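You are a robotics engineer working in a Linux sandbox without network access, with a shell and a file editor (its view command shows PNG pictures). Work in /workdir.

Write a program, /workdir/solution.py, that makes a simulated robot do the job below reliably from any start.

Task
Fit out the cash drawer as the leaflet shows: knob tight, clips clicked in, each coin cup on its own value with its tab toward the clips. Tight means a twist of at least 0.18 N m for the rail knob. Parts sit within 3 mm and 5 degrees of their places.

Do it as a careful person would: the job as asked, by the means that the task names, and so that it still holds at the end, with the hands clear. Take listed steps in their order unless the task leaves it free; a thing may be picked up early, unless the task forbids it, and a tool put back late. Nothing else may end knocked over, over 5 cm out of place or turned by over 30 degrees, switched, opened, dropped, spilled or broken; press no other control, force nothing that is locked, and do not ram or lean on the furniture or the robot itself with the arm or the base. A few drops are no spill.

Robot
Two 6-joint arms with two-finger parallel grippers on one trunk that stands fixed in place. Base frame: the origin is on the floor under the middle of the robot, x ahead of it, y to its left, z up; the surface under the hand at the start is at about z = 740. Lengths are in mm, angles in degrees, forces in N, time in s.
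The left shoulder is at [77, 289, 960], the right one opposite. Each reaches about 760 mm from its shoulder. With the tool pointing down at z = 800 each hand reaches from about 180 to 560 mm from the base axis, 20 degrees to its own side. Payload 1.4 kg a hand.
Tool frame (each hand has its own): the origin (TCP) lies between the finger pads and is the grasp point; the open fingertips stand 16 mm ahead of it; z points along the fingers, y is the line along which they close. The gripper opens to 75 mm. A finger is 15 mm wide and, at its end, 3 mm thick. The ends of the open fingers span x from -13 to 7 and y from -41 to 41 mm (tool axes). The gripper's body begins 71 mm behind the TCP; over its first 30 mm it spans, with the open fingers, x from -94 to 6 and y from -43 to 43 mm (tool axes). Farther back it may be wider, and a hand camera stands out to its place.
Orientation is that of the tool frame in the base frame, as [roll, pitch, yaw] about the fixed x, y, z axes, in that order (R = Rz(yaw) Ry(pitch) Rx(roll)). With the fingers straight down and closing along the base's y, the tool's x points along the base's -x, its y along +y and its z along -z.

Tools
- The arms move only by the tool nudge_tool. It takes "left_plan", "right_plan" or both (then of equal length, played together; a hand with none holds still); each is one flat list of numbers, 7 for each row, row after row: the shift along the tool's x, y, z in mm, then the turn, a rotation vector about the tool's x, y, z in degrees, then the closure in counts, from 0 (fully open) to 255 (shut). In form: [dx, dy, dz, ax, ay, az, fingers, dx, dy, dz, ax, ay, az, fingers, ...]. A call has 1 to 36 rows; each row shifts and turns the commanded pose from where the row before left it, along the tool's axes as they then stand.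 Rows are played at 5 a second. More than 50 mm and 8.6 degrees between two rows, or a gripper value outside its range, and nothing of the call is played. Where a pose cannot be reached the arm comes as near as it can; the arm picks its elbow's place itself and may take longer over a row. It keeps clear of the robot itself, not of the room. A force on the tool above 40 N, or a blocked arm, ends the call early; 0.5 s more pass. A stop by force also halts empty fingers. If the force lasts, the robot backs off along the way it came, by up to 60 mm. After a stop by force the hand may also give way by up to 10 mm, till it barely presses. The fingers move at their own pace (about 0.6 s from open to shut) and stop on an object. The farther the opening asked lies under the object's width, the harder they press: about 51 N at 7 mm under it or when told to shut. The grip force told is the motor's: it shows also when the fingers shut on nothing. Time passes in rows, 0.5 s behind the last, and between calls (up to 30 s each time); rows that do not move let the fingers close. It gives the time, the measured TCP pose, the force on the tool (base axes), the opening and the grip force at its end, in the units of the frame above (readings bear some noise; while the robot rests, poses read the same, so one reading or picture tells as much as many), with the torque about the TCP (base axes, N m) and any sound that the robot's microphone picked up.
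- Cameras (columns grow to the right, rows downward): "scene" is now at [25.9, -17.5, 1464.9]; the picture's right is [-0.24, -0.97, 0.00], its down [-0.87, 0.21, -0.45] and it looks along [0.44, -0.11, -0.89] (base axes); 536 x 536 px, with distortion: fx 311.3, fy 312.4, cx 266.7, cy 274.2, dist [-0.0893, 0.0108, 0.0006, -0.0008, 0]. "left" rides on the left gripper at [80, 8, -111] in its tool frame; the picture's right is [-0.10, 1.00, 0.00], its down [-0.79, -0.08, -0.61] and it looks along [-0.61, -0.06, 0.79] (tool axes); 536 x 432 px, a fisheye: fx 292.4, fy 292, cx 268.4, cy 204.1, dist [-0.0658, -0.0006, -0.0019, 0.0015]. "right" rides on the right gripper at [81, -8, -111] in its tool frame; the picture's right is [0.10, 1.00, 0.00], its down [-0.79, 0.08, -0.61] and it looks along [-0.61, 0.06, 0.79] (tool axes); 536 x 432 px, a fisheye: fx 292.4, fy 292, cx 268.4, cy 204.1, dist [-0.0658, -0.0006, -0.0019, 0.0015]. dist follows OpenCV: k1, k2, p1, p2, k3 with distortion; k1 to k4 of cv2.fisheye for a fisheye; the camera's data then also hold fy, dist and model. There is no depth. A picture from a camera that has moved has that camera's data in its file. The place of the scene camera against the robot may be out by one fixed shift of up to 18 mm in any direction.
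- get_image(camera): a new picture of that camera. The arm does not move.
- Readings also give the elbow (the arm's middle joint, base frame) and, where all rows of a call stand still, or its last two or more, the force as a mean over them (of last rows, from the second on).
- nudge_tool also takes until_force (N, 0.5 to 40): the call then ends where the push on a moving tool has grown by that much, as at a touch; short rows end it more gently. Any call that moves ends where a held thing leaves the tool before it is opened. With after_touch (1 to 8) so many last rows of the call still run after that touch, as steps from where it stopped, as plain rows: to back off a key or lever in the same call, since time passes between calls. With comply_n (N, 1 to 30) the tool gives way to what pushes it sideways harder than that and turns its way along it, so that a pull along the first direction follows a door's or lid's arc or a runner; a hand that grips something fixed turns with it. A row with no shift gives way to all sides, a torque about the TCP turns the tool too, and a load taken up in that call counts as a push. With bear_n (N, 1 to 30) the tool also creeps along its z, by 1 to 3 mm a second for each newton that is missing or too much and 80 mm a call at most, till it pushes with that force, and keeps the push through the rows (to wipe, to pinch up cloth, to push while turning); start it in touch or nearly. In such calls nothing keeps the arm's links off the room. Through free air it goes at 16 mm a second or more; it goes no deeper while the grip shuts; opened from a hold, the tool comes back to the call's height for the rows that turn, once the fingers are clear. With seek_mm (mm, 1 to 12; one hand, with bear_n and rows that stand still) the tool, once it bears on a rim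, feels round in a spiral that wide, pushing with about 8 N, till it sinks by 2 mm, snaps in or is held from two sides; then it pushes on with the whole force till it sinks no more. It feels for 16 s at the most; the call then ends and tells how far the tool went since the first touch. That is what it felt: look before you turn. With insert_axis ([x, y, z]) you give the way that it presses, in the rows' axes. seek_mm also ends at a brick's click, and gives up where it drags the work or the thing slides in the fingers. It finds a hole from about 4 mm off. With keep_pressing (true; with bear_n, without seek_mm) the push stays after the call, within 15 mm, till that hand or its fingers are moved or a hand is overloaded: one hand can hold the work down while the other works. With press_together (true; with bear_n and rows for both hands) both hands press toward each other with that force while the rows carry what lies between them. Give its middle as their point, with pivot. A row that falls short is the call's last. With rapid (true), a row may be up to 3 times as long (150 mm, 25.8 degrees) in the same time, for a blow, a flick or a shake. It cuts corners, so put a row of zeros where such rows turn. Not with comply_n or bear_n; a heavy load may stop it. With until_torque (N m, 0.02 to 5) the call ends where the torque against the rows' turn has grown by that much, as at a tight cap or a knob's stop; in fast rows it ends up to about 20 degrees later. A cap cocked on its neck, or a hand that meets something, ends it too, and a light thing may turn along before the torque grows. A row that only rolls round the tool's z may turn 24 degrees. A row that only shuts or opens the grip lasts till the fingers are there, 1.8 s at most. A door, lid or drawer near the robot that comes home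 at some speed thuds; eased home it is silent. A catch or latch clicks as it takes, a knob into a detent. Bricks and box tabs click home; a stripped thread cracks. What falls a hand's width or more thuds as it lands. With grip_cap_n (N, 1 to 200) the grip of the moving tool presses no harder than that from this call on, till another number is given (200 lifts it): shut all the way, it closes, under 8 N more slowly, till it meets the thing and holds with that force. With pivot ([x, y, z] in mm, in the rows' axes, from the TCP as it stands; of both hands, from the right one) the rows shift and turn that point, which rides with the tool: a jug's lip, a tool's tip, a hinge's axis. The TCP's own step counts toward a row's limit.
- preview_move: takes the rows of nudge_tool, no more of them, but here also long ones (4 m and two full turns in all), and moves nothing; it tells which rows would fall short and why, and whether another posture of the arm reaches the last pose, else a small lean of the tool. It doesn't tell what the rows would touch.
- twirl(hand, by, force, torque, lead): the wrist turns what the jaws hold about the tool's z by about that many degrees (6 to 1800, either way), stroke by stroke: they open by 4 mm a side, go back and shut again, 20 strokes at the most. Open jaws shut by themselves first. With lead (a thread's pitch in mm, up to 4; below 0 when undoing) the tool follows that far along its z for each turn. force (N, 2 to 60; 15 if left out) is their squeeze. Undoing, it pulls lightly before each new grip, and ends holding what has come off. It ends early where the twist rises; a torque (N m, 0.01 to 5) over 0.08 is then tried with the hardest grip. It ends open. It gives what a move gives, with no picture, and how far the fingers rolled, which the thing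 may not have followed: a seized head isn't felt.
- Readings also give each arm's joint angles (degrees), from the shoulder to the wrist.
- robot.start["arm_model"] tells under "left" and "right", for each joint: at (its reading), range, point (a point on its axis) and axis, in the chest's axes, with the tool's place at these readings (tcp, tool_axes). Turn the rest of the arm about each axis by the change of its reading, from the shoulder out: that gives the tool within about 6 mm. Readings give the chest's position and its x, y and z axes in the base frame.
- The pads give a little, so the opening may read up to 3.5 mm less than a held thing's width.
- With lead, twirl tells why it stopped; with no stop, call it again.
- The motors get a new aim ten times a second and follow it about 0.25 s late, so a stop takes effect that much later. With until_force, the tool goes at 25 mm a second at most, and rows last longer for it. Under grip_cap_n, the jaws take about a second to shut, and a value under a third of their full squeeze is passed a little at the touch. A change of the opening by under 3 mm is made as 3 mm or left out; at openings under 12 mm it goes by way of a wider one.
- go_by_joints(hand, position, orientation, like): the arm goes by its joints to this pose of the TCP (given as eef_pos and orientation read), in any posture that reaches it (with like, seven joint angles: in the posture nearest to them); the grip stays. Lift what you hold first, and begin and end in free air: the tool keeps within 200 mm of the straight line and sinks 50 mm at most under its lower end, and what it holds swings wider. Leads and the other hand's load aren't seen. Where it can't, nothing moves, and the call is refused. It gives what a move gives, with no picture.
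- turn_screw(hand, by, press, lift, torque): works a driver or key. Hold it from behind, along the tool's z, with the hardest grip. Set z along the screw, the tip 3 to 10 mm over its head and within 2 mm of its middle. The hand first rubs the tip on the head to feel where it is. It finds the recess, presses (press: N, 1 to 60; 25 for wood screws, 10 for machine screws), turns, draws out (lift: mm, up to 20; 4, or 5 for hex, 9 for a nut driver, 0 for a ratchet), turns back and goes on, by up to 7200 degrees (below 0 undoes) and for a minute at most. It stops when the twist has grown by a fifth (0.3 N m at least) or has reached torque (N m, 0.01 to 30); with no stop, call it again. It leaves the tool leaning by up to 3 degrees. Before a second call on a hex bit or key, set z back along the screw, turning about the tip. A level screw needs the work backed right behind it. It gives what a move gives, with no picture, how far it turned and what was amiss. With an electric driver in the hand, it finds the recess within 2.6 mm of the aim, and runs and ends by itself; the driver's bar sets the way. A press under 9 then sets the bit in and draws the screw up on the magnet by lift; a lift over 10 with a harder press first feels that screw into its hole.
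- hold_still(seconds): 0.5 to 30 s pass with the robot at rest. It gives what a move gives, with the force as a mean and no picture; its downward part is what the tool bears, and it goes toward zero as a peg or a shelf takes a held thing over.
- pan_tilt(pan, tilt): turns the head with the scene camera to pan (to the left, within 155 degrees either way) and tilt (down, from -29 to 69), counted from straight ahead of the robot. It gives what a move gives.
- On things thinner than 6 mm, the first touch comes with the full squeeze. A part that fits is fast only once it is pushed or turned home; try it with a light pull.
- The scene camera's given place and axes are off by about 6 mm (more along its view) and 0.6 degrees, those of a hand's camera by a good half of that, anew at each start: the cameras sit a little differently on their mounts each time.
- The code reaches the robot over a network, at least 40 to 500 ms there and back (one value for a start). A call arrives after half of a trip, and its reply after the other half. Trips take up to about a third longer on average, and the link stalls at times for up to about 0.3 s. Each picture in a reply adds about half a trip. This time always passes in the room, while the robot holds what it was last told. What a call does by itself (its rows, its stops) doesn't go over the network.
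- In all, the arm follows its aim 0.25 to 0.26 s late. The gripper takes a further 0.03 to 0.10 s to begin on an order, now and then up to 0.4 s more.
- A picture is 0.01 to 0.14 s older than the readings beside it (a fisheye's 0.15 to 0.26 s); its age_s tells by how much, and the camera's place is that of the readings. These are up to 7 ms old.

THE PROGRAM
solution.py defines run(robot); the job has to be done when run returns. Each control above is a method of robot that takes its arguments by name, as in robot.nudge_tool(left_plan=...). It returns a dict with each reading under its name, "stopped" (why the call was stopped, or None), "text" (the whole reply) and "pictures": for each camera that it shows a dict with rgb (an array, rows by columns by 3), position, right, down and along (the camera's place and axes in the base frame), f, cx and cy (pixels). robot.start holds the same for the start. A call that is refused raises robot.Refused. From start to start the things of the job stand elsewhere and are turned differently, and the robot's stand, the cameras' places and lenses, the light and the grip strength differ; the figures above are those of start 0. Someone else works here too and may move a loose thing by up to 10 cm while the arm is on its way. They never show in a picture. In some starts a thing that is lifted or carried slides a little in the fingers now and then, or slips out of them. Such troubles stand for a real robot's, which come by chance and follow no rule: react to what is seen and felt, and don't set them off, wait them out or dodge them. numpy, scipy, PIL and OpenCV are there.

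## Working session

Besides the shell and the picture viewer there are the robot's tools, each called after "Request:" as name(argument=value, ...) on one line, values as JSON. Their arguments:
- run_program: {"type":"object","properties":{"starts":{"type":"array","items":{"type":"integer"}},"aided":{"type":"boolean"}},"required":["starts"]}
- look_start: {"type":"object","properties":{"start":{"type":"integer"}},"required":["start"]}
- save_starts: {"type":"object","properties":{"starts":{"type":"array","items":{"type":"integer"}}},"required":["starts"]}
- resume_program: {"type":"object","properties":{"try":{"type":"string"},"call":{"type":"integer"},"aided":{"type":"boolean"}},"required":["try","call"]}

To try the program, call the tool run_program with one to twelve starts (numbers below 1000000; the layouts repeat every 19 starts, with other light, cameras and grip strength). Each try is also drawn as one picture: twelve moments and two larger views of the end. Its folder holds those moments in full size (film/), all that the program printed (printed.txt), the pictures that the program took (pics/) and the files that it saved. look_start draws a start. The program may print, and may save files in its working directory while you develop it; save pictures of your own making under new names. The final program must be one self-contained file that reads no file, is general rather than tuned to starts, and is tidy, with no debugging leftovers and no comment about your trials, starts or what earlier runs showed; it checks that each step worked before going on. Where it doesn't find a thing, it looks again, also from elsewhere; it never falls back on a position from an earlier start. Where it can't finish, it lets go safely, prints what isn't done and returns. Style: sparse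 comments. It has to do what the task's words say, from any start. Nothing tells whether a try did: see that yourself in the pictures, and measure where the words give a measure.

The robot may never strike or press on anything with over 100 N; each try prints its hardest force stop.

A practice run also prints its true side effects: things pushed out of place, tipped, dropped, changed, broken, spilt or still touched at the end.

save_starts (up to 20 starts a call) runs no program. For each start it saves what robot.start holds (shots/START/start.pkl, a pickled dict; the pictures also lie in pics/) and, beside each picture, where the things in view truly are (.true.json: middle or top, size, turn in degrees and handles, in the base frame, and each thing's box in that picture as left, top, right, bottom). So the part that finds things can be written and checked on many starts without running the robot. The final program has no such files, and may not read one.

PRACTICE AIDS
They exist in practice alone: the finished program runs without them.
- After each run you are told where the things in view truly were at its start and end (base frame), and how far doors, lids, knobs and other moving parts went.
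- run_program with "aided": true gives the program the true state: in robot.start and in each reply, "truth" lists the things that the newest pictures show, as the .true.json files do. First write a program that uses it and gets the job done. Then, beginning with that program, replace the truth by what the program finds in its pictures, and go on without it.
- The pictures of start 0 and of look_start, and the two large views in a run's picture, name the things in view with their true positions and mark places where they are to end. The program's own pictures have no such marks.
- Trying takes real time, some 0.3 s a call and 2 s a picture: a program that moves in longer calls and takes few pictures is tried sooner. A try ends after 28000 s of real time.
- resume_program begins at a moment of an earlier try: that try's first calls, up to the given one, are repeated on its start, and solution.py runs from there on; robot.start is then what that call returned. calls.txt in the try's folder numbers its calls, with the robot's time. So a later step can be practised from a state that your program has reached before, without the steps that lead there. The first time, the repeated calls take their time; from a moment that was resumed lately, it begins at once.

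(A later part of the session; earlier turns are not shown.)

```bash
cd /workdir && cat dev/k0.py dev/a1.py
```

```text
import functools
import math
import time
import numpy as np
import cv2
from scipy.optimize import linprog, nnls
from scipy.spatial.transform import Rotation

X, Y, Z = np.eye(3)
DOWN = np.diag([-1.0, 1.0, -1.0])


def rot(v):
    return cv2.Rodrigues(np.radians(np.asarray(v, float)))[0]


def rotvec(R):
    return Rotation.from_matrix(R).as_rotvec(degrees=True)


def rx(a):
    c, s = math.cos(math.radians(a)), math.sin(math.radians(a))
    return np.array([[1, 0, 0], [0, c, -s], [0, s, c]])


def ry(a):
    c, s = math.cos(math.radians(a)), math.sin(math.radians(a))
    return np.array([[c, 0, s], [0, 1, 0], [-s, 0, c]])


def rz(a):
    c, s = math.cos(math.radians(a)), math.sin(math.radians(a))
    return np.array([[c, -s, 0], [s, c, 0], [0, 0, 1]])


def pose(p=(0, 0, 0), R=None):
    T = np.eye(4)
    T[:3, 3] = p
    if R is not None:
        T[:3, :3] = R
    return T


def inv(T):
    return pose(-T[:3, :3].T @ T[:3, 3], T[:3, :3].T)


def apply(T, P):
    return np.asarray(P, float) @ T[:3, :3].T + T[:3, 3]


def shifted(T, d):
    T = T.copy()
    T[..., :3, 3] += d
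    return T


def unit(v):
    return np.asarray(v, float) / np.linalg.norm(v)


def wrap(a):
    return (a + 180.0) % 360.0 - 180.0


def heading(v):
    return math.degrees(math.atan2(v[1], v[0]))


def gap_between(A, B):
    c = (np.trace(A[:3, :3].T @ B[:3, :3]) - 1) / 2
    return float(np.linalg.norm(A[:3, 3] - B[:3, 3])), math.degrees(math.acos(max(-1, min(1, c))))


def blend(A, B, t):
    return pose(A[:3, 3] + t * (B[:3, 3] - A[:3, 3]), A[:3, :3] @ rot(t * rotvec(A[:3, :3].T @ B[:3, :3])))


def hand_down(yaw=0.0, pitch=0.0, roll=0.0):
    """Fingers down; the camera looks toward yaw, and pitch swings the fingertips that way."""
    return rz(yaw) @ ry(-pitch) @ rx(roll) @ DOWN


UPPER, FORE, FORE_RISE, WRIST = 264.0, 245.0, 60.0, 74.0
TCP_FROM_WRIST = np.array([44.0, 0.0, 166.3])
LOW = np.array([-140.0, -88, 2, -88, -88, -118])
HIGH = np.array([140.0, 118, 175, 85, 88, 118])


def forward(side, q):
    """q: base yaw, shoulder, elbow, wrist pitch, wrist yaw, roll, alike for both arms."""
    R0 = rz(q[0])
    p = np.array([60.0, 300.0 * side, 960.0]) + R0 @ (20 * X + ry(q[1]) @ (UPPER * Z))
    p = p + R0 @ ry(q[1] + q[2] - 90) @ np.array([FORE, 0, FORE_RISE])
    R = R0 @ ry(q[1] + q[2] + q[3] - 180)
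    p = p - R @ (WRIST * Z)
    R = R @ rx(q[4]) @ rz(q[5]) @ DOWN
    return pose(p + R @ TCP_FROM_WRIST, R)


def inverse(side, T):
    """Joint angles for one tool pose or an array of them; the elbow is straight where the arm is too short."""
    R = T[..., :3, :3]
    w = T[..., :3, 3] - R @ TCP_FROM_WRIST - (60.0, 300.0 * side, 960.0)
    yaw = np.arctan2(w[..., 1], w[..., 0])
    c, s = np.cos(yaw)[..., None], np.sin(yaw)[..., None]
    ahead, across = c * R[..., 0, :] + s * R[..., 1, :], c * R[..., 1, :] - s * R[..., 0, :]
    lean = np.arctan2(-ahead[..., 2], -R[..., 2, 2])
    sway, roll = np.arcsin(np.clip(across[..., 2], -1, 1)), np.arctan2(-across[..., 0], across[..., 1])
    r, h = np.hypot(w[..., 0], w[..., 1]) - 20 + WRIST * np.sin(lean), w[..., 2] + WRIST * np.cos(lean)
    fore = math.hypot(FORE, FORE_RISE)
    c = (r * r + h * h - UPPER ** 2 - fore ** 2) / (2 * UPPER * fore)
    bend = np.arccos(np.clip(c, -1, 1))
    shoulder = np.arctan2(r, h) - np.arctan2(fore * np.sin(bend), UPPER + fore * np.cos(bend))
    elbow = bend + math.atan2(FORE_RISE, FORE)
    return wrap(np.degrees(np.stack([yaw, shoulder, elbow, lean + np.pi - shoulder - elbow, sway, roll], -1)))


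def slack(q):
    """Degrees left to the nearest joint limit or to the stretched elbow; below 0 is out of reach."""
    return np.minimum(np.minimum(q - LOW, HIGH - q).min(-1), (q[..., 2] - 23) / 2)


class Trouble(Exception):
    """A step did not work out."""


def lowest(bodies):
    return min(apply(T, model.corners)[:, 2].min() for model, T in bodies)


def in_axes(R, root):
    return np.kron(np.eye(2), R) @ root


class Arm:
    """One arm with its camera. Poses named W are the hand's true ones, in the station's frame."""

    def __init__(self, cell, name):
        self.cell, self.name, self.side = cell, name, 1 if name == "left" else -1
        self.read(cell.robot.start)
        self.mount = self.stated_mount = inv(self.reading) @ View(cell.robot.start["pictures"][name]).T
        self.mount_root = in_axes(self.mount[:3, :3], spread((3, 3, 7), 0.4))
        self.rest = inverse(self.side, pose((300, 520 * self.side, 930), hand_down(30 * self.side)))
        self.aim, self.trim, self.closure, self.gain = self.reading, np.zeros(6), 0.0, np.ones(3)
        self.posture = self.held = self.grip = self.width = None

    def read(self, reply):
        self.told = dict(position=reply[self.name + "_eef_pos"], orientation=reply[self.name + "_orientation"],
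                         like=reply[self.name + "_joint angles"])
        self.reading = pose(self.told["position"], Rotation.from_euler("xyz", self.told["orientation"], degrees=True).as_matrix())
        self.q, self.gap = inverse(self.side, self.reading), reply[self.name + "_finger_gap"]
        self.force, self.torque = np.array(reply[self.name + "_force"]), np.array(reply[self.name + "_torque"])

    @property
    def W(self):
        return self.posture.true(self.q)

    def bodies(self, W, gap=None):
        held = [(self.held.part.model, W @ self.grip)] if self.held else []
        return hand_at(W, self.gap if gap is None else gap) + held

    def order(self, W):
        """The pose to command for the hand to be at W."""
        for share in (1, 0.5, 0):
            q = self.posture.joints(twist(share * self.trim, W[:3, 3]) @ W)
            if slack(q) > 0:
                return forward(self.side, q)
        raise Trouble("out of reach")

    def deck_room(self, W, gap):
        """How far the robot reckons the hand to be from its own deck, up to 28 mm. It won't go much nearer than 20."""
        q = self.posture.joints(W)
        near = slack(q) > 0 and apply(self.posture.from_base, W[:3, 3])[0] < 380
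        return clearance(hand_at(forward(self.side, q), gap), [(DECK, HERE)], 28) if near else 28

    def play(self, poses, gaps=None, pace=45.0, swing=8.4, **options):
        """Plays commanded poses, each with an opening or None. Tells why the arm stopped early, if it did."""
        rows, last = [], self.aim
        for T, gap in zip(poses, gaps or [None] * len(poses)):
            if gap is not None:
                self.closure = float(np.clip(255 - gap * 255 / 75, 0, 255))
            far, turn = gap_between(last, T)
            count = max(1, math.ceil(far / pace), math.ceil(turn / swing))
            rows += [(blend(last, T, (i + 1) / count), self.closure) for i in range(count)]
            last = T
        for first in range(0, len(rows), 36):
            plan, last = [], self.aim
            for T, closure in rows[first:first + 36]:
                step, last = inv(last) @ T, T
                plan += [*map(float, step[:3, 3]), *map(float, rotvec(step[:3, :3])), closure]
            reply = self.cell.call("nudge_tool", **{self.name + "_plan": plan}, **options)
            self.aim = self.reading if reply["stopped"] else last
            if reply["stopped"]:
                log("STOP", self.name, reply["stopped"])  #D
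                return reply["stopped"]
            if "out of reach" in reply["text"]:
                log("STOP", self.name, [line for line in reply["text"].splitlines() if "out of reach" in line])  #D
                self.anchor()
                return "the arm fell short"

    def anchor(self):
        """Makes the commanded pose, from which rows count, the measured one again."""
        self.aim = self.reading
        if self.cell.call("go_by_joints", hand=self.name, **self.told)["stopped"]:
            self.aim = self.reading

    def glide(self, W, gap=None, pace=25.0, **options):
        return self.play([self.order(W)], [gap], pace, **options)

    def miss(self, W):
        here = self.W
        return np.r_[W[:3, 3] - here[:3, 3], rotvec(W[:3, :3] @ here[:3, :3].T)]

    def correct(self, W, gain=1.0):
        """Lets later commands make up for what the hand now lacks of W."""
        self.trim = np.clip(self.trim + self.miss(W) * np.repeat((gain, 0.7), 3), *np.outer((-1, 1), np.repeat((7, 2), 3)))

    def above(self, W, way, far):
        """The pose that far from W along the way, drawn toward the shoulder if it is out of reach."""
        inward = unit((apply(self.posture.base, self.posture.foot) - W[:3, 3]) * (1, 1, 0))
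        poses = (shifted(W, way * far + inward * far * pull) for pull in (0, 0.1, 0.2, 0.35, 0.6, 1, -0.3, -0.6))
        return next((U for U in poses if slack(self.posture.joints(U)) > 1), W)

    def raised(self, W, height):
        up = max(0.0, height - lowest(self.bodies(W)))
        return [self.above(W, Z, min(up, 30)), self.above(W, Z, up)]

    def arc(self, A, B):
        """Hand poses from A to B with the joints turning evenly."""
        first, last = self.posture.joints(A), self.posture.joints(B)
        count = max(1, math.ceil(np.abs(last - first).max() / 7.5))
        while True:
            path = [self.posture.true(first + (last - first) * i / count) for i in range(count + 1)]
            if all(far < 44 and turn < 8.2 for far, turn in map(gap_between, path, path[1:])):
                return path[1:]
            count += 1

    def routes(self, A, B):
        """Ways from A to B as rise, passage and descent, plain ones first."""
        far, turn = gap_between(A, B)
        if far < 130 and turn < 35:
            yield [], [blend(A, B, t) for t in np.linspace(0, 1, int(far / 20 + turn / 6) + 2)[1:]], []
        for height in (92, 140, 200):
            rise, descent = self.raised(A, height), self.raised(B, height)[::-1]
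            yield rise, self.arc(rise[-1], descent[0]), descent[1:] + [B]
            middle = (self.posture.joints(rise[-1]) + self.posture.joints(descent[0])) / 2
            middle[1:5] = 20, 85, 60, 0
            middle = self.posture.true(middle)
            yield rise, self.arc(rise[-1], middle) + self.arc(middle, descent[0]), descent[1:] + [B]

    def travel(self, W, gap=None):
        """Goes to W by a way that is clear of all that is known."""
        self.trim, start = np.zeros(6), self.W
        if slack(self.posture.joints(W)) < 0.5:
            raise Trouble("out of reach")
        if slack(self.q) < 0.5:
            start = self.posture.true(np.clip(self.q, LOW + (1, 1, 23, 1, 1, 1), HIGH - 1))
        others, wide = self.cell.obstacles(self), max(self.gap, gap or 0)

        def free(U):
            return clearance(self.bodies(U, wide), others, 14)

        for rise, passage, descent in self.routes(start, W):
            need = min(12, free(rise[-1] if rise else start) - 1, free(passage[-1]) - 1)
            if all(slack(self.posture.joints(U)) > 0.3 for U in rise + passage + descent) and all(
                    free(U) >= max(need, 3 if rise else 1) for U in passage):
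                path = rise + (passage if rise else passage[-1:]) + descent
                path = [U for U, before in zip(path, [start] + path) if max(gap_between(U, before)) > 0.3] or [W]
                stopped = self.play([self.order(U) for U in path], [None] * min(len(rise), len(path) - 1) + [gap] * len(path))
                self.check_hold()
                if not stopped and np.linalg.norm(self.miss(W)[:3]) > 14:
                    self.anchor()
                    stopped = self.glide(W)
                if stopped or np.linalg.norm(self.miss(W)[:3]) > 14:
                    raise Trouble(stopped or "the arm fell short")
                return
        raise Trouble("no free way")

    @property
    def parked(self):
        return np.abs(self.q - self.rest).max() < 5

    def park(self):
        if not self.parked:
            self.travel(self.posture.true(self.rest))

    def close(self, thing, hold):
        """Grips the thing, which the pads then centre and square."""
        self.play([self.aim], [0])
        log("closed", self.gap, hold.width)  #D
        if not max(0.5, hold.width - (14 if hold.rough else 4.5)) < self.gap < hold.width + 3:
            self.play([self.aim], [max(hold.gap, self.gap + 6)])
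            raise Trouble("the fingers missed it")
        pads = inv(self.W) @ thing.T @ hold.G
        turn = np.degrees(np.cross(pads[:3, 1], Y)) * (not hold.rough)
        square = twist(np.r_[0, -apply(pads, 12 * Z)[1], 0, turn], apply(pads, 12 * Z))
        self.held, self.grip, self.width = thing, square @ pads @ inv(hold.G), self.gap

    def check_hold(self):
        if self.held and self.gap < max(0.45, 0.4 * self.width - 1):
            self.held.T, self.held.sure, self.held = self.W @ self.grip, False, None
            raise Trouble("it slipped out")

    def withdraw(self, way, far=42):
        W, self.trim = self.W, np.zeros(6)
        self.play([self.order(self.above(W, way, far * share)) for share in (0.5, 1)], None, 15)

    def picture(self):
        time.sleep(0.25)
        view = View(self.cell.call("get_image", camera=self.name)["pictures"][self.name])
        self.reading = view.T @ inv(self.stated_mount)
        self.q = inverse(self.side, self.reading)
        return view

    def calibrate(self):
        """Finds how the camera sits on the hand from the fingers in a picture."""
        view = self.picture()
        view.T = self.mount
        fit = Fit([(view, [(BOARD, inv(self.W))])], [(make_hand(round(self.gap, 1)), HERE)], self.mount[:3, 3], self.mount_root, spacing=3)
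        log("mount", self.name, self.mount_root @ fit.z, fit.support, fit.seen)  #D
        if fit.support > 0.35:
            z, information = fit.tempered(40)
            self.mount = inv(twist(self.mount_root @ z, self.mount[:3, 3])) @ self.mount
            self.mount_root = self.mount_root @ np.linalg.cholesky(np.linalg.inv(information))
        return fit.support > 0.35

    def look(self, marks=None):
        """A picture, with the camera placed by the marks in it: by default the board and the drawer."""
        view, cell = self.picture(), self.cell
        marks = cell.fixed[:2] if marks is None else marks
        for again in (False, True) if marks else ():
            W = self.posture.foresee(self.q)
            view.T = W @ self.mount
            others = [body for body in cell.seen(None, self) if all(body[0] is not model for model, _ in marks)]
            vague = np.linalg.norm(self.posture.root[:3]) > 6
            fit = Fit([(view, others)], marks, W[:3, 3], self.posture.root, starts=6 if vague else 3)
            view.placed = fit.seen > (120 if vague else 20) and fit.support > (0.42 if vague else 0.3)
            log("look", self.name, W[:3, 3], "fix", self.posture.root @ fit.z, "sup %.2f" % fit.support, fit.seen, view.placed)  #D
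            if view.placed:
                z, information = fit.tempered(30)
                self.posture.learn(-z, information)
            if view.placed or again or fit.seen < 150:
                break
            self.posture.doubt(5, 0.7)
        view.T = self.W @ self.mount
        if self.held:
            self.held.T = self.W @ self.grip
        self.gain = balance(view, cell.seen(None, self), self.gain)
        return view
```

```bash
cd /workdir && cat dev/g0.py
```

```text
def pinches(kind):
    """Where two fingers can take a part: point, closing axis, width, depths of the tips past the point, cost."""
    if kind == "divider":
        yield from (((x, 0, 19.5), Y, 3.9, (3, -7), abs(x) / 40) for x in (0, 25, -25, 50, -50))
        yield from (((x, 0, 19.5), Z, 39, (0.9,), 1.0) for x in (0, 48, -48))
    elif kind == "rail":
        yield from (((x, 0, 5), Y, 27.8, (3.5, 1.7, 0), abs(x) / 25) for x in range(-90, 91, 15))
        for a in (6, -6, 9, -9, 12, -12):
            yield from (((x, 0, 5), rx(a) @ Y, 28.2 + abs(a) / 12, (3, 1), 0.3 + abs(a) / 10 + abs(x) / 20) for x in range(-45, 46, 15))
    elif kind == "knob":
        yield from (((0, 0, 19.5), rz(a) @ X, 26, (6, 3), 0.0) for a in range(0, 180, 15))
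        yield from (((0, 0, 4.5), rz(a) @ X, 15.6, (3.5,), 0.7) for a in range(0, 180, 30))
        yield (0, 0, 12.9), Z, 25.8, (4,), 1.0
    elif kind == "clip":
        yield (0, 0, 9), Y, 16.9, (6, 3.5, 1), 0.0
        yield from (((-78.3, 0, -40), ry(a) @ X, 9.9, (6, 2, -1), 1.0) for a in range(0, 180, 15))
        yield (-78.3, 0, -40), Y, 20.8, (3, 0.5), 1.6
        yield (0, 0, 4.7), Z, 25.4, (4, 0.5), 1.2
        yield from (((-26.1 - 52.2 * t, 0, 10.3 - 50.3 * t), unit((-50.3, 0, 52.2)), 1.9, (7.4,), 2.4) for t in (0.3, 0.55, 0.75))
    else:
        yield from (((21.4, y, 43), X, 3.5, (8, 4), abs(y) / 30) for y in (0, 7, -7))
        yield (21.4, 0, 42), Y, 31.6, (7, 3), 0.5
        yield from (((x, y, 22), Y, 2.5, (6, 1), 0.5) for x in (0, 7, -7) for y in (33.7, -33.7))
        yield from (((-21.6, y, 22), X, 2.5, (6, 1), 0.5) for y in (0, 16, -16))
        yield from (((0, y, 17), X, 45.6, (5,), 0.6) for y in (0, 24, -24))
        yield from (((x, y, 14.75), Z, 29.5, (5,), 1.0) for x, y in ((-19, 0), (0, 31), (0, -31)))


@functools.cache
def grasps_of(kind):
    """Poses of the hand in a part's frame, with their widths and costs: each pinch from every side and both ways round."""
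    rows = []
    for point, axis, width, depths, cost in pinches(kind):
        first = unit(np.cross(axis, Y if abs(axis[1]) < 0.9 else X))
        for angle in np.arange(0, 360, 7.5):
            z = rot(axis * angle) @ first
            for y in (axis, -axis):
                R = np.c_[np.cross(y, z), y, z]
                rows += [(pose(point + z * (depth - 16), R), width, cost + 0.3 * k) for k, depth in enumerate(depths)]
    return [np.array(column) for column in zip(*rows)]


def rough_grasps(thing):
    """Grasps that only bring a lump of a small part between the pads, however the hand stands to its faces."""
    lumps = [(KNOB.hulls[0], 40, 0)] * (thing.part is KNOB)
    if thing.part is CLIP:
        lumps = [(np.vstack(CLIP.hulls[::2]), 40, 0), (CLIP.hulls[1], 40, 0)]
        lumps += [(np.array([(-26.1 - 52.2 * u, y, 10.3 - 50.3 * u) for u in (t - 0.1, t + 0.1) for y in (6, -6)]), 8, 1.9)
                  for t in (0.15, 0.35, 0.6)]
    turns = np.array([hand_down(yaw, tilt) @ rz(spin) for tilt in range(4, 53, 6) for yaw in range(0, 360, 15 if tilt > 12 else 45)
                      for spin in range(0, 360, 10)])
    turns = turns[np.abs(turns[:, 2, 1]) < 0.55]
    slant, turns = np.abs(turns[:, 2, 1]), thing.T[:3, :3].T @ turns
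    columns = [[np.zeros((0, 4, 4))], [[]], [[]]]
    for lump, widest, wire in lumps:
        local = lump @ turns
        middle, width = (local.min(1) + local.max(1)) / 2, np.ptp(local[..., 1], axis=1)
        for depth in (4, 0):
            for off in (0,) if wire else (0, 3, -3):
                G = np.tile(HERE, (len(turns), 1, 1))
                G[:, :3, :3], G[:, :3, 3] = turns, (turns @ (middle + (off, 0, depth - 16))[..., None])[..., 0]
                for column, value in zip(columns, (G, width + wire, 3 + 2 * slant + abs(off) / 6 - depth / 8 + wire / 3)):
                    column.append(value[width < widest])
    return [np.concatenate(column) for column in columns]


class Hold:
    """One grasp G at one pose T of the part, with the opening and the way by which the fingers come and go."""

    def __init__(self, arm, index, G, width, T, cost, gap=None, way=Z, rough=False):
        self.arm, self.index, self.G, self.width, self.T, self.W = arm, index, G, width, T, T @ G
        self.cost, self.gap, self.way, self.rough = cost, gap or min(75.0, width + 16), way, rough


def strain(arm, W, press=0.0, steepest=62.0, rise=30.0):
    """Cost of hand poses for an arm that also has to rise from them and press below them; inf if it can't."""
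    cost = np.full(W.shape[:-2], np.inf)
    tilt = np.degrees(np.arccos(np.clip(-W[..., 2, 2], -1, 1)))
    fit = tilt < steepest
    joints = [arm.posture.joints(shifted(W[fit], Z * up)) for up in dict.fromkeys((0, -press, rise))]
    least, elbow = slack(np.array(joints)).min(0), np.array(joints)[..., 2].min(0)
    cost[fit] = np.where(least > 2.5, (tilt[fit] / steepest) ** 2 * 1.5 + 1.5 * np.maximum(0, 1 - least / 12)
                         + np.maximum(0, 42 - elbow) ** 2 / 25 + np.abs(joints[0][:, 5]) / 300, np.inf)
    return cost


def room(model, T, W, width, others):
    """Cost, opening and way for fingers that are to reach W beside these bodies, or None."""
    own = [(model, T)]
    if clearance(hand_at(W, width + 1.6), own, 1) < 0.1 or clearance(hand_at(W, width), others, 1) < 0.6:
        return None
    plumb = Z - W[:3, 1] * W[2, 1]
    ways = [unit(plumb), -W[:3, 2]] if plumb @ -W[:3, 2] > 0.3 else [-W[:3, 2]]
    found = []
    for spare in (16, 9):
        gap = min(75.0, max(width + spare, 13.0))
        free = clearance(hand_at(W, gap), others, 5)
        for way in ways if free > 0.6 else ():
            least = 5.0
            for back in (0, 7, 16, 28, 45):
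                hand = hand_at(shifted(W, way * back), gap)
                least = clearance(hand, own + others if back else own, least)
                if least < 1.2:
                    break
            else:
                found.append((0.12 * (5 - free) + 0.3 * (5 - least) + 0.02 * (16 - spare), gap, way))
                break
        if found and found[0][0] < 0.3:
            break
    return min(found, key=lambda f: f[0], default=None)


def apart(part, take, put):
    """How near the fingers of two hands come while one takes the part from the other; below 0 they collide."""
    least = 30.0
    for first, second in ((0, 0), (0, 15), (15, 0), (0, 40), (40, 0)):
        one = hand_at(take.G @ pose((0, 0, -first)), take.width + 12 * (second == 0))
        two = hand_at(put.G @ pose((0, 0, -second)), put.width + 16 * (first == 0))
        least = clearance(one, two, least)
        if least < 5 or clearance(one[2:], two[2:], 20) < 20 or clearance(one[:2] + two[:2], [(part.model, HERE)], 1) < -1:
            return -1.0
    return least


PLACES = np.array([(x, s * y, 0.0) for x in range(-135, 136, 18) for y in range(190, 407, 18) for s in (1, -1)])
MEETINGS = np.array([pose((x, y, z), rz(yaw) @ rx(roll) @ ry(dip)) for dip in range(30, 151, 15) for yaw in range(-40, 41, 20)
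                     for roll in range(-40, 41, 20) for x in (320, 390) for y in (0, 70, -70) for z in (900, 960)])


class Leg:
    """A thing's way from one hold to the next: to its goal or only to a stop, by one hand or passed on at a meeting."""

    def __init__(self, take, put, final, meeting=None):
        self.take, self.put, self.final, self.meeting = take, put, final, meeting


class Planner:
    """Finds how a thing gets from where it is to one of some goal poses, each with a fee."""

    def __init__(self, cell, thing, goals, fees=0.0, shunned=()):
        self.cell, self.arms, self.thing, self.part = cell, cell.arms, thing, thing.part
        self.goals, self.fees, self.shunned, self.others, self.rooms = goals, np.array(fees), shunned, cell.standing(thing), {}
        self.rise, self.press = {"divider": (50, 8), "knob": (20, 8), "clip": (20, 22)}.get(self.part.kind, (30, 6))
        self.relief = Relief([body for body in self.others if body[0].radius < 200 or body[0] in (BOARD, DRAWER)])
        self.G, self.width, self.base = grasps_of(self.part.kind)
        self.exact = np.arange(len(self.G))
        self.firm = np.flatnonzero(self.base < (0.95 if self.part in (CLIP, KNOB) else 99))
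        self.rough = self.add(*rough_grasps(thing))
        here = thing.T @ self.G
        for W in shunned:
            near = np.linalg.norm(here[:, :3, 3] - W[:3, 3], axis=1) < 12
            self.base = self.base + 1.5 * (near & (np.einsum("nij,ij->n", here[:, :3, :3], W[:3, :3]) > 2.7))

    def add(self, G, width, base):
        self.G, self.width, self.base = (np.concatenate(pair) for pair in zip((self.G, self.width, self.base), (G, width, base)))
        return np.arange(len(self.G) - len(G), len(self.G))

    def strains(self, poses, among, press=0.0):
        """By arm, grasp and pose; inf also where the fingers plainly stick in the ground."""
        W = np.array(poses)[None] @ self.G[among][:, None]
        rise = self.rise if poses is self.goals or self.thing.at_home else 6
        costs = np.array([strain(arm, W, press, rise=rise) for arm in self.arms])
        g, k = np.nonzero(np.isfinite(costs).any(0))
        tips = np.array([(x, s, z) for z, x0, x1, _ in FINGER[:3] for x in (x0, x1) for s in (1, -1)])
        tips = tips * np.stack([1 + 0 * g, self.width[among][g] / 2 + 7, 1 + 0 * g], -1)[:, None]
        P = np.einsum("nij,nkj->nki", W[g, k, :3, :3], tips) + W[g, k, None, :3, 3]
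        stuck = (self.relief.at(P, True) > P[..., 2]).any(1)
        costs[:, g[stuck], k[stuck]] = np.inf
        return costs

    def hold(self, a, index, T, cost):
        G, width, key = self.G[index], self.width[index], (index, T.tobytes())
        if key not in self.rooms:
            self.rooms[key] = room(self.part.model, T, T @ G, width, self.others)
        if self.rooms[key]:
            extra, gap, way = self.rooms[key]
            free = min(self.arms[a].deck_room(shifted(T @ G, way * back), gap) for back in (0, 30))
            if free > 8:
                return Hold(self.arms[a], index, G, width, T, cost + extra + (28 - free) ** 2 / 60, gap, way, index >= len(self.exact))

    def holds(self, poses, among, press=0.0, fees=0.0, most=120):
        """Holds that work at any of these poses, cheapest first; one for each arm and grasp."""
        if not len(poses):
            return []
        costs = self.strains(poses, among, press) + self.base[among, None] + fees
        found, known = {}, len(self.rooms)
        for flat in np.argsort(costs, axis=None):
            a, g, k = np.unravel_index(flat, costs.shape)
            if np.isinf(costs[a, g, k]) or len(found) >= most or len(self.rooms) - known > 4000:
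                break
            if (a, g) not in found and (hold := self.hold(a, among[g], poses[k], costs[a, g, k])):
                found[a, g] = hold
        return sorted(found.values(), key=lambda h: h.cost)

    def carry(self):
        """The best leg by which one hand takes the thing straight to a goal."""
        first = self.strains([self.thing.T], self.firm) + self.base[self.firm, None]
        usable = np.isfinite(first).any((0, 2))
        among, first = self.firm[usable], first[:, usable]
        last = self.strains(self.goals, among, self.press) + self.fees
        total, best, known = first + last, (np.inf, None), len(self.rooms)
        for flat in np.argsort(total, axis=None)[:20000]:
            a, g, k = np.unravel_index(flat, total.shape)
            if total[a, g, k] >= best[0] - 0.1 or len(self.rooms) - known > (250 if best[1] else 1500):
                break
            take = self.hold(a, among[g], self.thing.T, first[a, g, 0])
            put = take and self.hold(a, among[g], self.goals[k], last[a, g, k])
            if put and take.cost + put.cost < best[0]:
                best = take.cost + put.cost, Leg(take, put, True)
        return best[1]

    def meeting(self, take, put):
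        """Cost and pose of the thing at which one hand can pass it to the other."""
        left, right = (take.G, put.G)[::take.arm.side]
        across = unit(right[:3, 2] - left[:3, 2])
        ahead = left[:3, 2] + right[:3, 2]
        ahead = unit(ahead if np.linalg.norm(ahead) > 0.05 else left[:3, 0])
        frame = pose((left[:3, 3] + right[:3, 3]) / 2, np.c_[ahead, across, np.cross(ahead, across)])
        poses = self.cell.trunk[1] @ MEETINGS @ inv(frame)
        wrists = [(poses @ G @ np.r_[-TCP_FROM_WRIST, 1])[:, 1] for G in (left, right)]
        costs = np.where(wrists[0] - wrists[1] > 150, np.abs(MEETINGS[:, 1, 3]) / 300, np.inf)
        for T in self.shunned:
            costs += 3 * (np.linalg.norm(poses[:, :3] - T[:3], axis=1) @ (60, 60, 60, 1) < 150)
        for hold in (take, put):
            for back in (0, 50):
                fit = np.isfinite(costs)
                costs[fit] += strain(hold.arm, poses[fit] @ hold.G @ pose((0, 0, -back)), 0, 100, 0) / 2
        for k in np.argsort(costs)[:6]:
            hands = [body for hold in (take, put) for body in hand_at(poses[k] @ hold.G @ pose((0, 0, -20)), 40)]
            if np.isfinite(costs[k]) and clearance(hands + [(self.part.model, poses[k])], self.others, 15) >= 15:
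                return costs[k], poses[k]
        return np.inf, None

    def pass_on(self, takes, puts):
        """The best leg that takes the thing with one hand and puts it with the other."""
        pairs = []
        for take in takes:
            for put in puts:
                angle = math.degrees(math.acos(np.clip(take.G[:3, 2] @ put.G[:3, 2], -1, 1)))
                span = np.linalg.norm(apply(take.G, 12 * Z) - apply(put.G, 12 * Z))
                if take.arm is not put.arm and angle > 50 and span > 12:
                    pairs.append((take.cost + put.cost + ((angle - 100) / 60) ** 2 + 20 / span, take, put))
        best, met = (np.inf, None), 0
        for hope, take, put in sorted(pairs, key=lambda p: p[0])[:1200]:
            if hope >= best[0] - 1.5 or met > (20 if best[1] else 100):
                break
            if (tips := apart(self.part, take, put)) > 0:
                met += 1
                cost, M = self.meeting(take, put)
                if (cost := hope + cost + 0.05 * (30 - tips)) < best[0]:
                    best = cost, Leg(take, put, True, M)
        return best[1]

    def stops(self):
        """Poses in which the thing can be set down on a free part of the mat, with a fee for each."""
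        poses, fees = HOMES[RAIL] * (self.part is RAIL), [0] * (self.part is RAIL)
        for rest, fee in self.part.stands:
            P = self.part.model.corners @ rest.T
            low, high, hull = P.min(0), P.max(0), cv2.convexHull(P[:, :2].astype(np.float32))
            foot = np.array([(x, y, low[2]) for x in np.arange(low[0] - 10, high[0] + 14, 5) for y in np.arange(low[1] - 10, high[1] + 14, 5)
                             if cv2.pointPolygonTest(hull, (x, y), True) > -11])
            for yaw in range(0, 360, 20):
                T = pose(R=rz(yaw)) @ pose(-np.r_[(low + high)[:2] / 2, low[2]])
                free = np.flatnonzero((self.relief.at(PLACES[:, None] + apply(T, foot)) == 0).all(1))
                free = free[::1 + len(free) // 16]
                poses += [shifted(T @ pose(R=rest), p) for p in PLACES[free]]
                fees += [fee] * len(free)
        return poses, np.array(fees)

    def by_way_of(self, takes, stops, fees, onward):
        """The first leg of the best way that sets the thing down, to be taken up anew by one of the onward holds."""
        if not (stops and takes and onward):
            return None
        legs, tipped = [], np.array(stops)[:, 2, :3] @ self.thing.T[2, :3] < 0.8
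        for holds in (takes, onward):
            arms = [self.arms.index(h.arm) for h in holds]
            costs = self.strains(stops, np.array([h.index for h in holds]), 3)[arms, np.arange(len(holds))]
            costs += 4 * np.outer([h.rough for h in holds], tipped)
            legs.append((holds, arms, costs, costs + np.array([h.cost for h in holds])[:, None]))
        fees = fees + np.zeros(len(stops))
        hope, best, known = legs[0][3].min(0) + legs[1][3].min(0) + fees, (np.inf, None), len(self.rooms)
        for k in np.argsort(hope):
            if hope[k] >= best[0] - 0.2 or len(self.rooms) - known > (200 if best[1] else 1200):
                break
            pairs = []
            for holds, arms, costs, totals in legs:
                order = [i for i in np.argsort(totals[:, k])[:12] if np.isfinite(totals[i, k])]
                tried = ((holds[i], self.hold(arms[i], holds[i].index, stops[k], costs[i, k])) for i in order)
                pairs.append(next((pair for pair in tried if pair[1]), None))
            if all(pairs) and (cost := sum(h.cost for pair in pairs for h in pair) + fees[k]) < best[0]:
                best = cost, Leg(*pairs[0], False)
        return best[1]

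    def givers(self, puts):
        """Holds from which the other hand is likely to get the thing for one of these."""
        found = []
        for arm in self.arms:
            for put in [put for put in puts if put.arm is not arm][:1]:
                G = self.G[self.exact]
                span = np.linalg.norm((G @ (0, 0, 12, 1))[:, :3] - apply(put.G, 12 * Z), axis=1)
                for index in np.flatnonzero((span > 60) & (np.abs(G[:, :3, 2] @ put.G[:3, 1]) > 0.99))[::3]:
                    found.append(Hold(arm, index, G[index], self.width[index], HERE, self.base[index] + put.cost + 2.5))
        return found

    def plan(self, arm=None, afresh=False):
        """The next leg, or None. arm is the one that holds the thing, if any; afresh asks for a stop and a new grasp."""
        if arm:
            among = self.add([inv(arm.grip)], [arm.width + 2.5], [0.0])
            takes = [Hold(arm, among[0], self.G[-1], self.width[-1], self.thing.T, 0.0)]
            puts = self.holds(self.goals, among, self.press, self.fees) if not afresh else []
            leg = next((Leg(takes[0], put, True) for put in puts if put.arm is arm), None)
        else:
            leg = self.carry()
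        if leg:
            return leg
        takes = takes if arm else self.holds([self.thing.T], self.exact)
        firsts = sorted(takes + ([] if arm else self.holds([self.thing.T], self.rough, most=60)), key=lambda h: h.cost)[:60]
        puts = self.holds(self.goals, self.firm, self.press, self.fees, 60)
        if self.part is CLIP and not afresh:
            leg = self.by_way_of([h for h in takes if self.base[h.index] < 0.95], self.cell.free_sockets(), 0.0, puts)
        if self.part.kind != "cup" and not afresh:
            leg = leg or self.pass_on(takes, puts)
        if leg:
            return leg
        stops, fees = self.stops()
        return (self.by_way_of(firsts, stops, fees, puts + self.givers(puts))
                or not afresh and self.pass_on(takes, self.holds(self.goals, self.firm, self.press, self.fees, 300))
                or self.by_way_of(firsts, stops, fees, self.holds(stops[:40:4], self.exact, most=200)))
```

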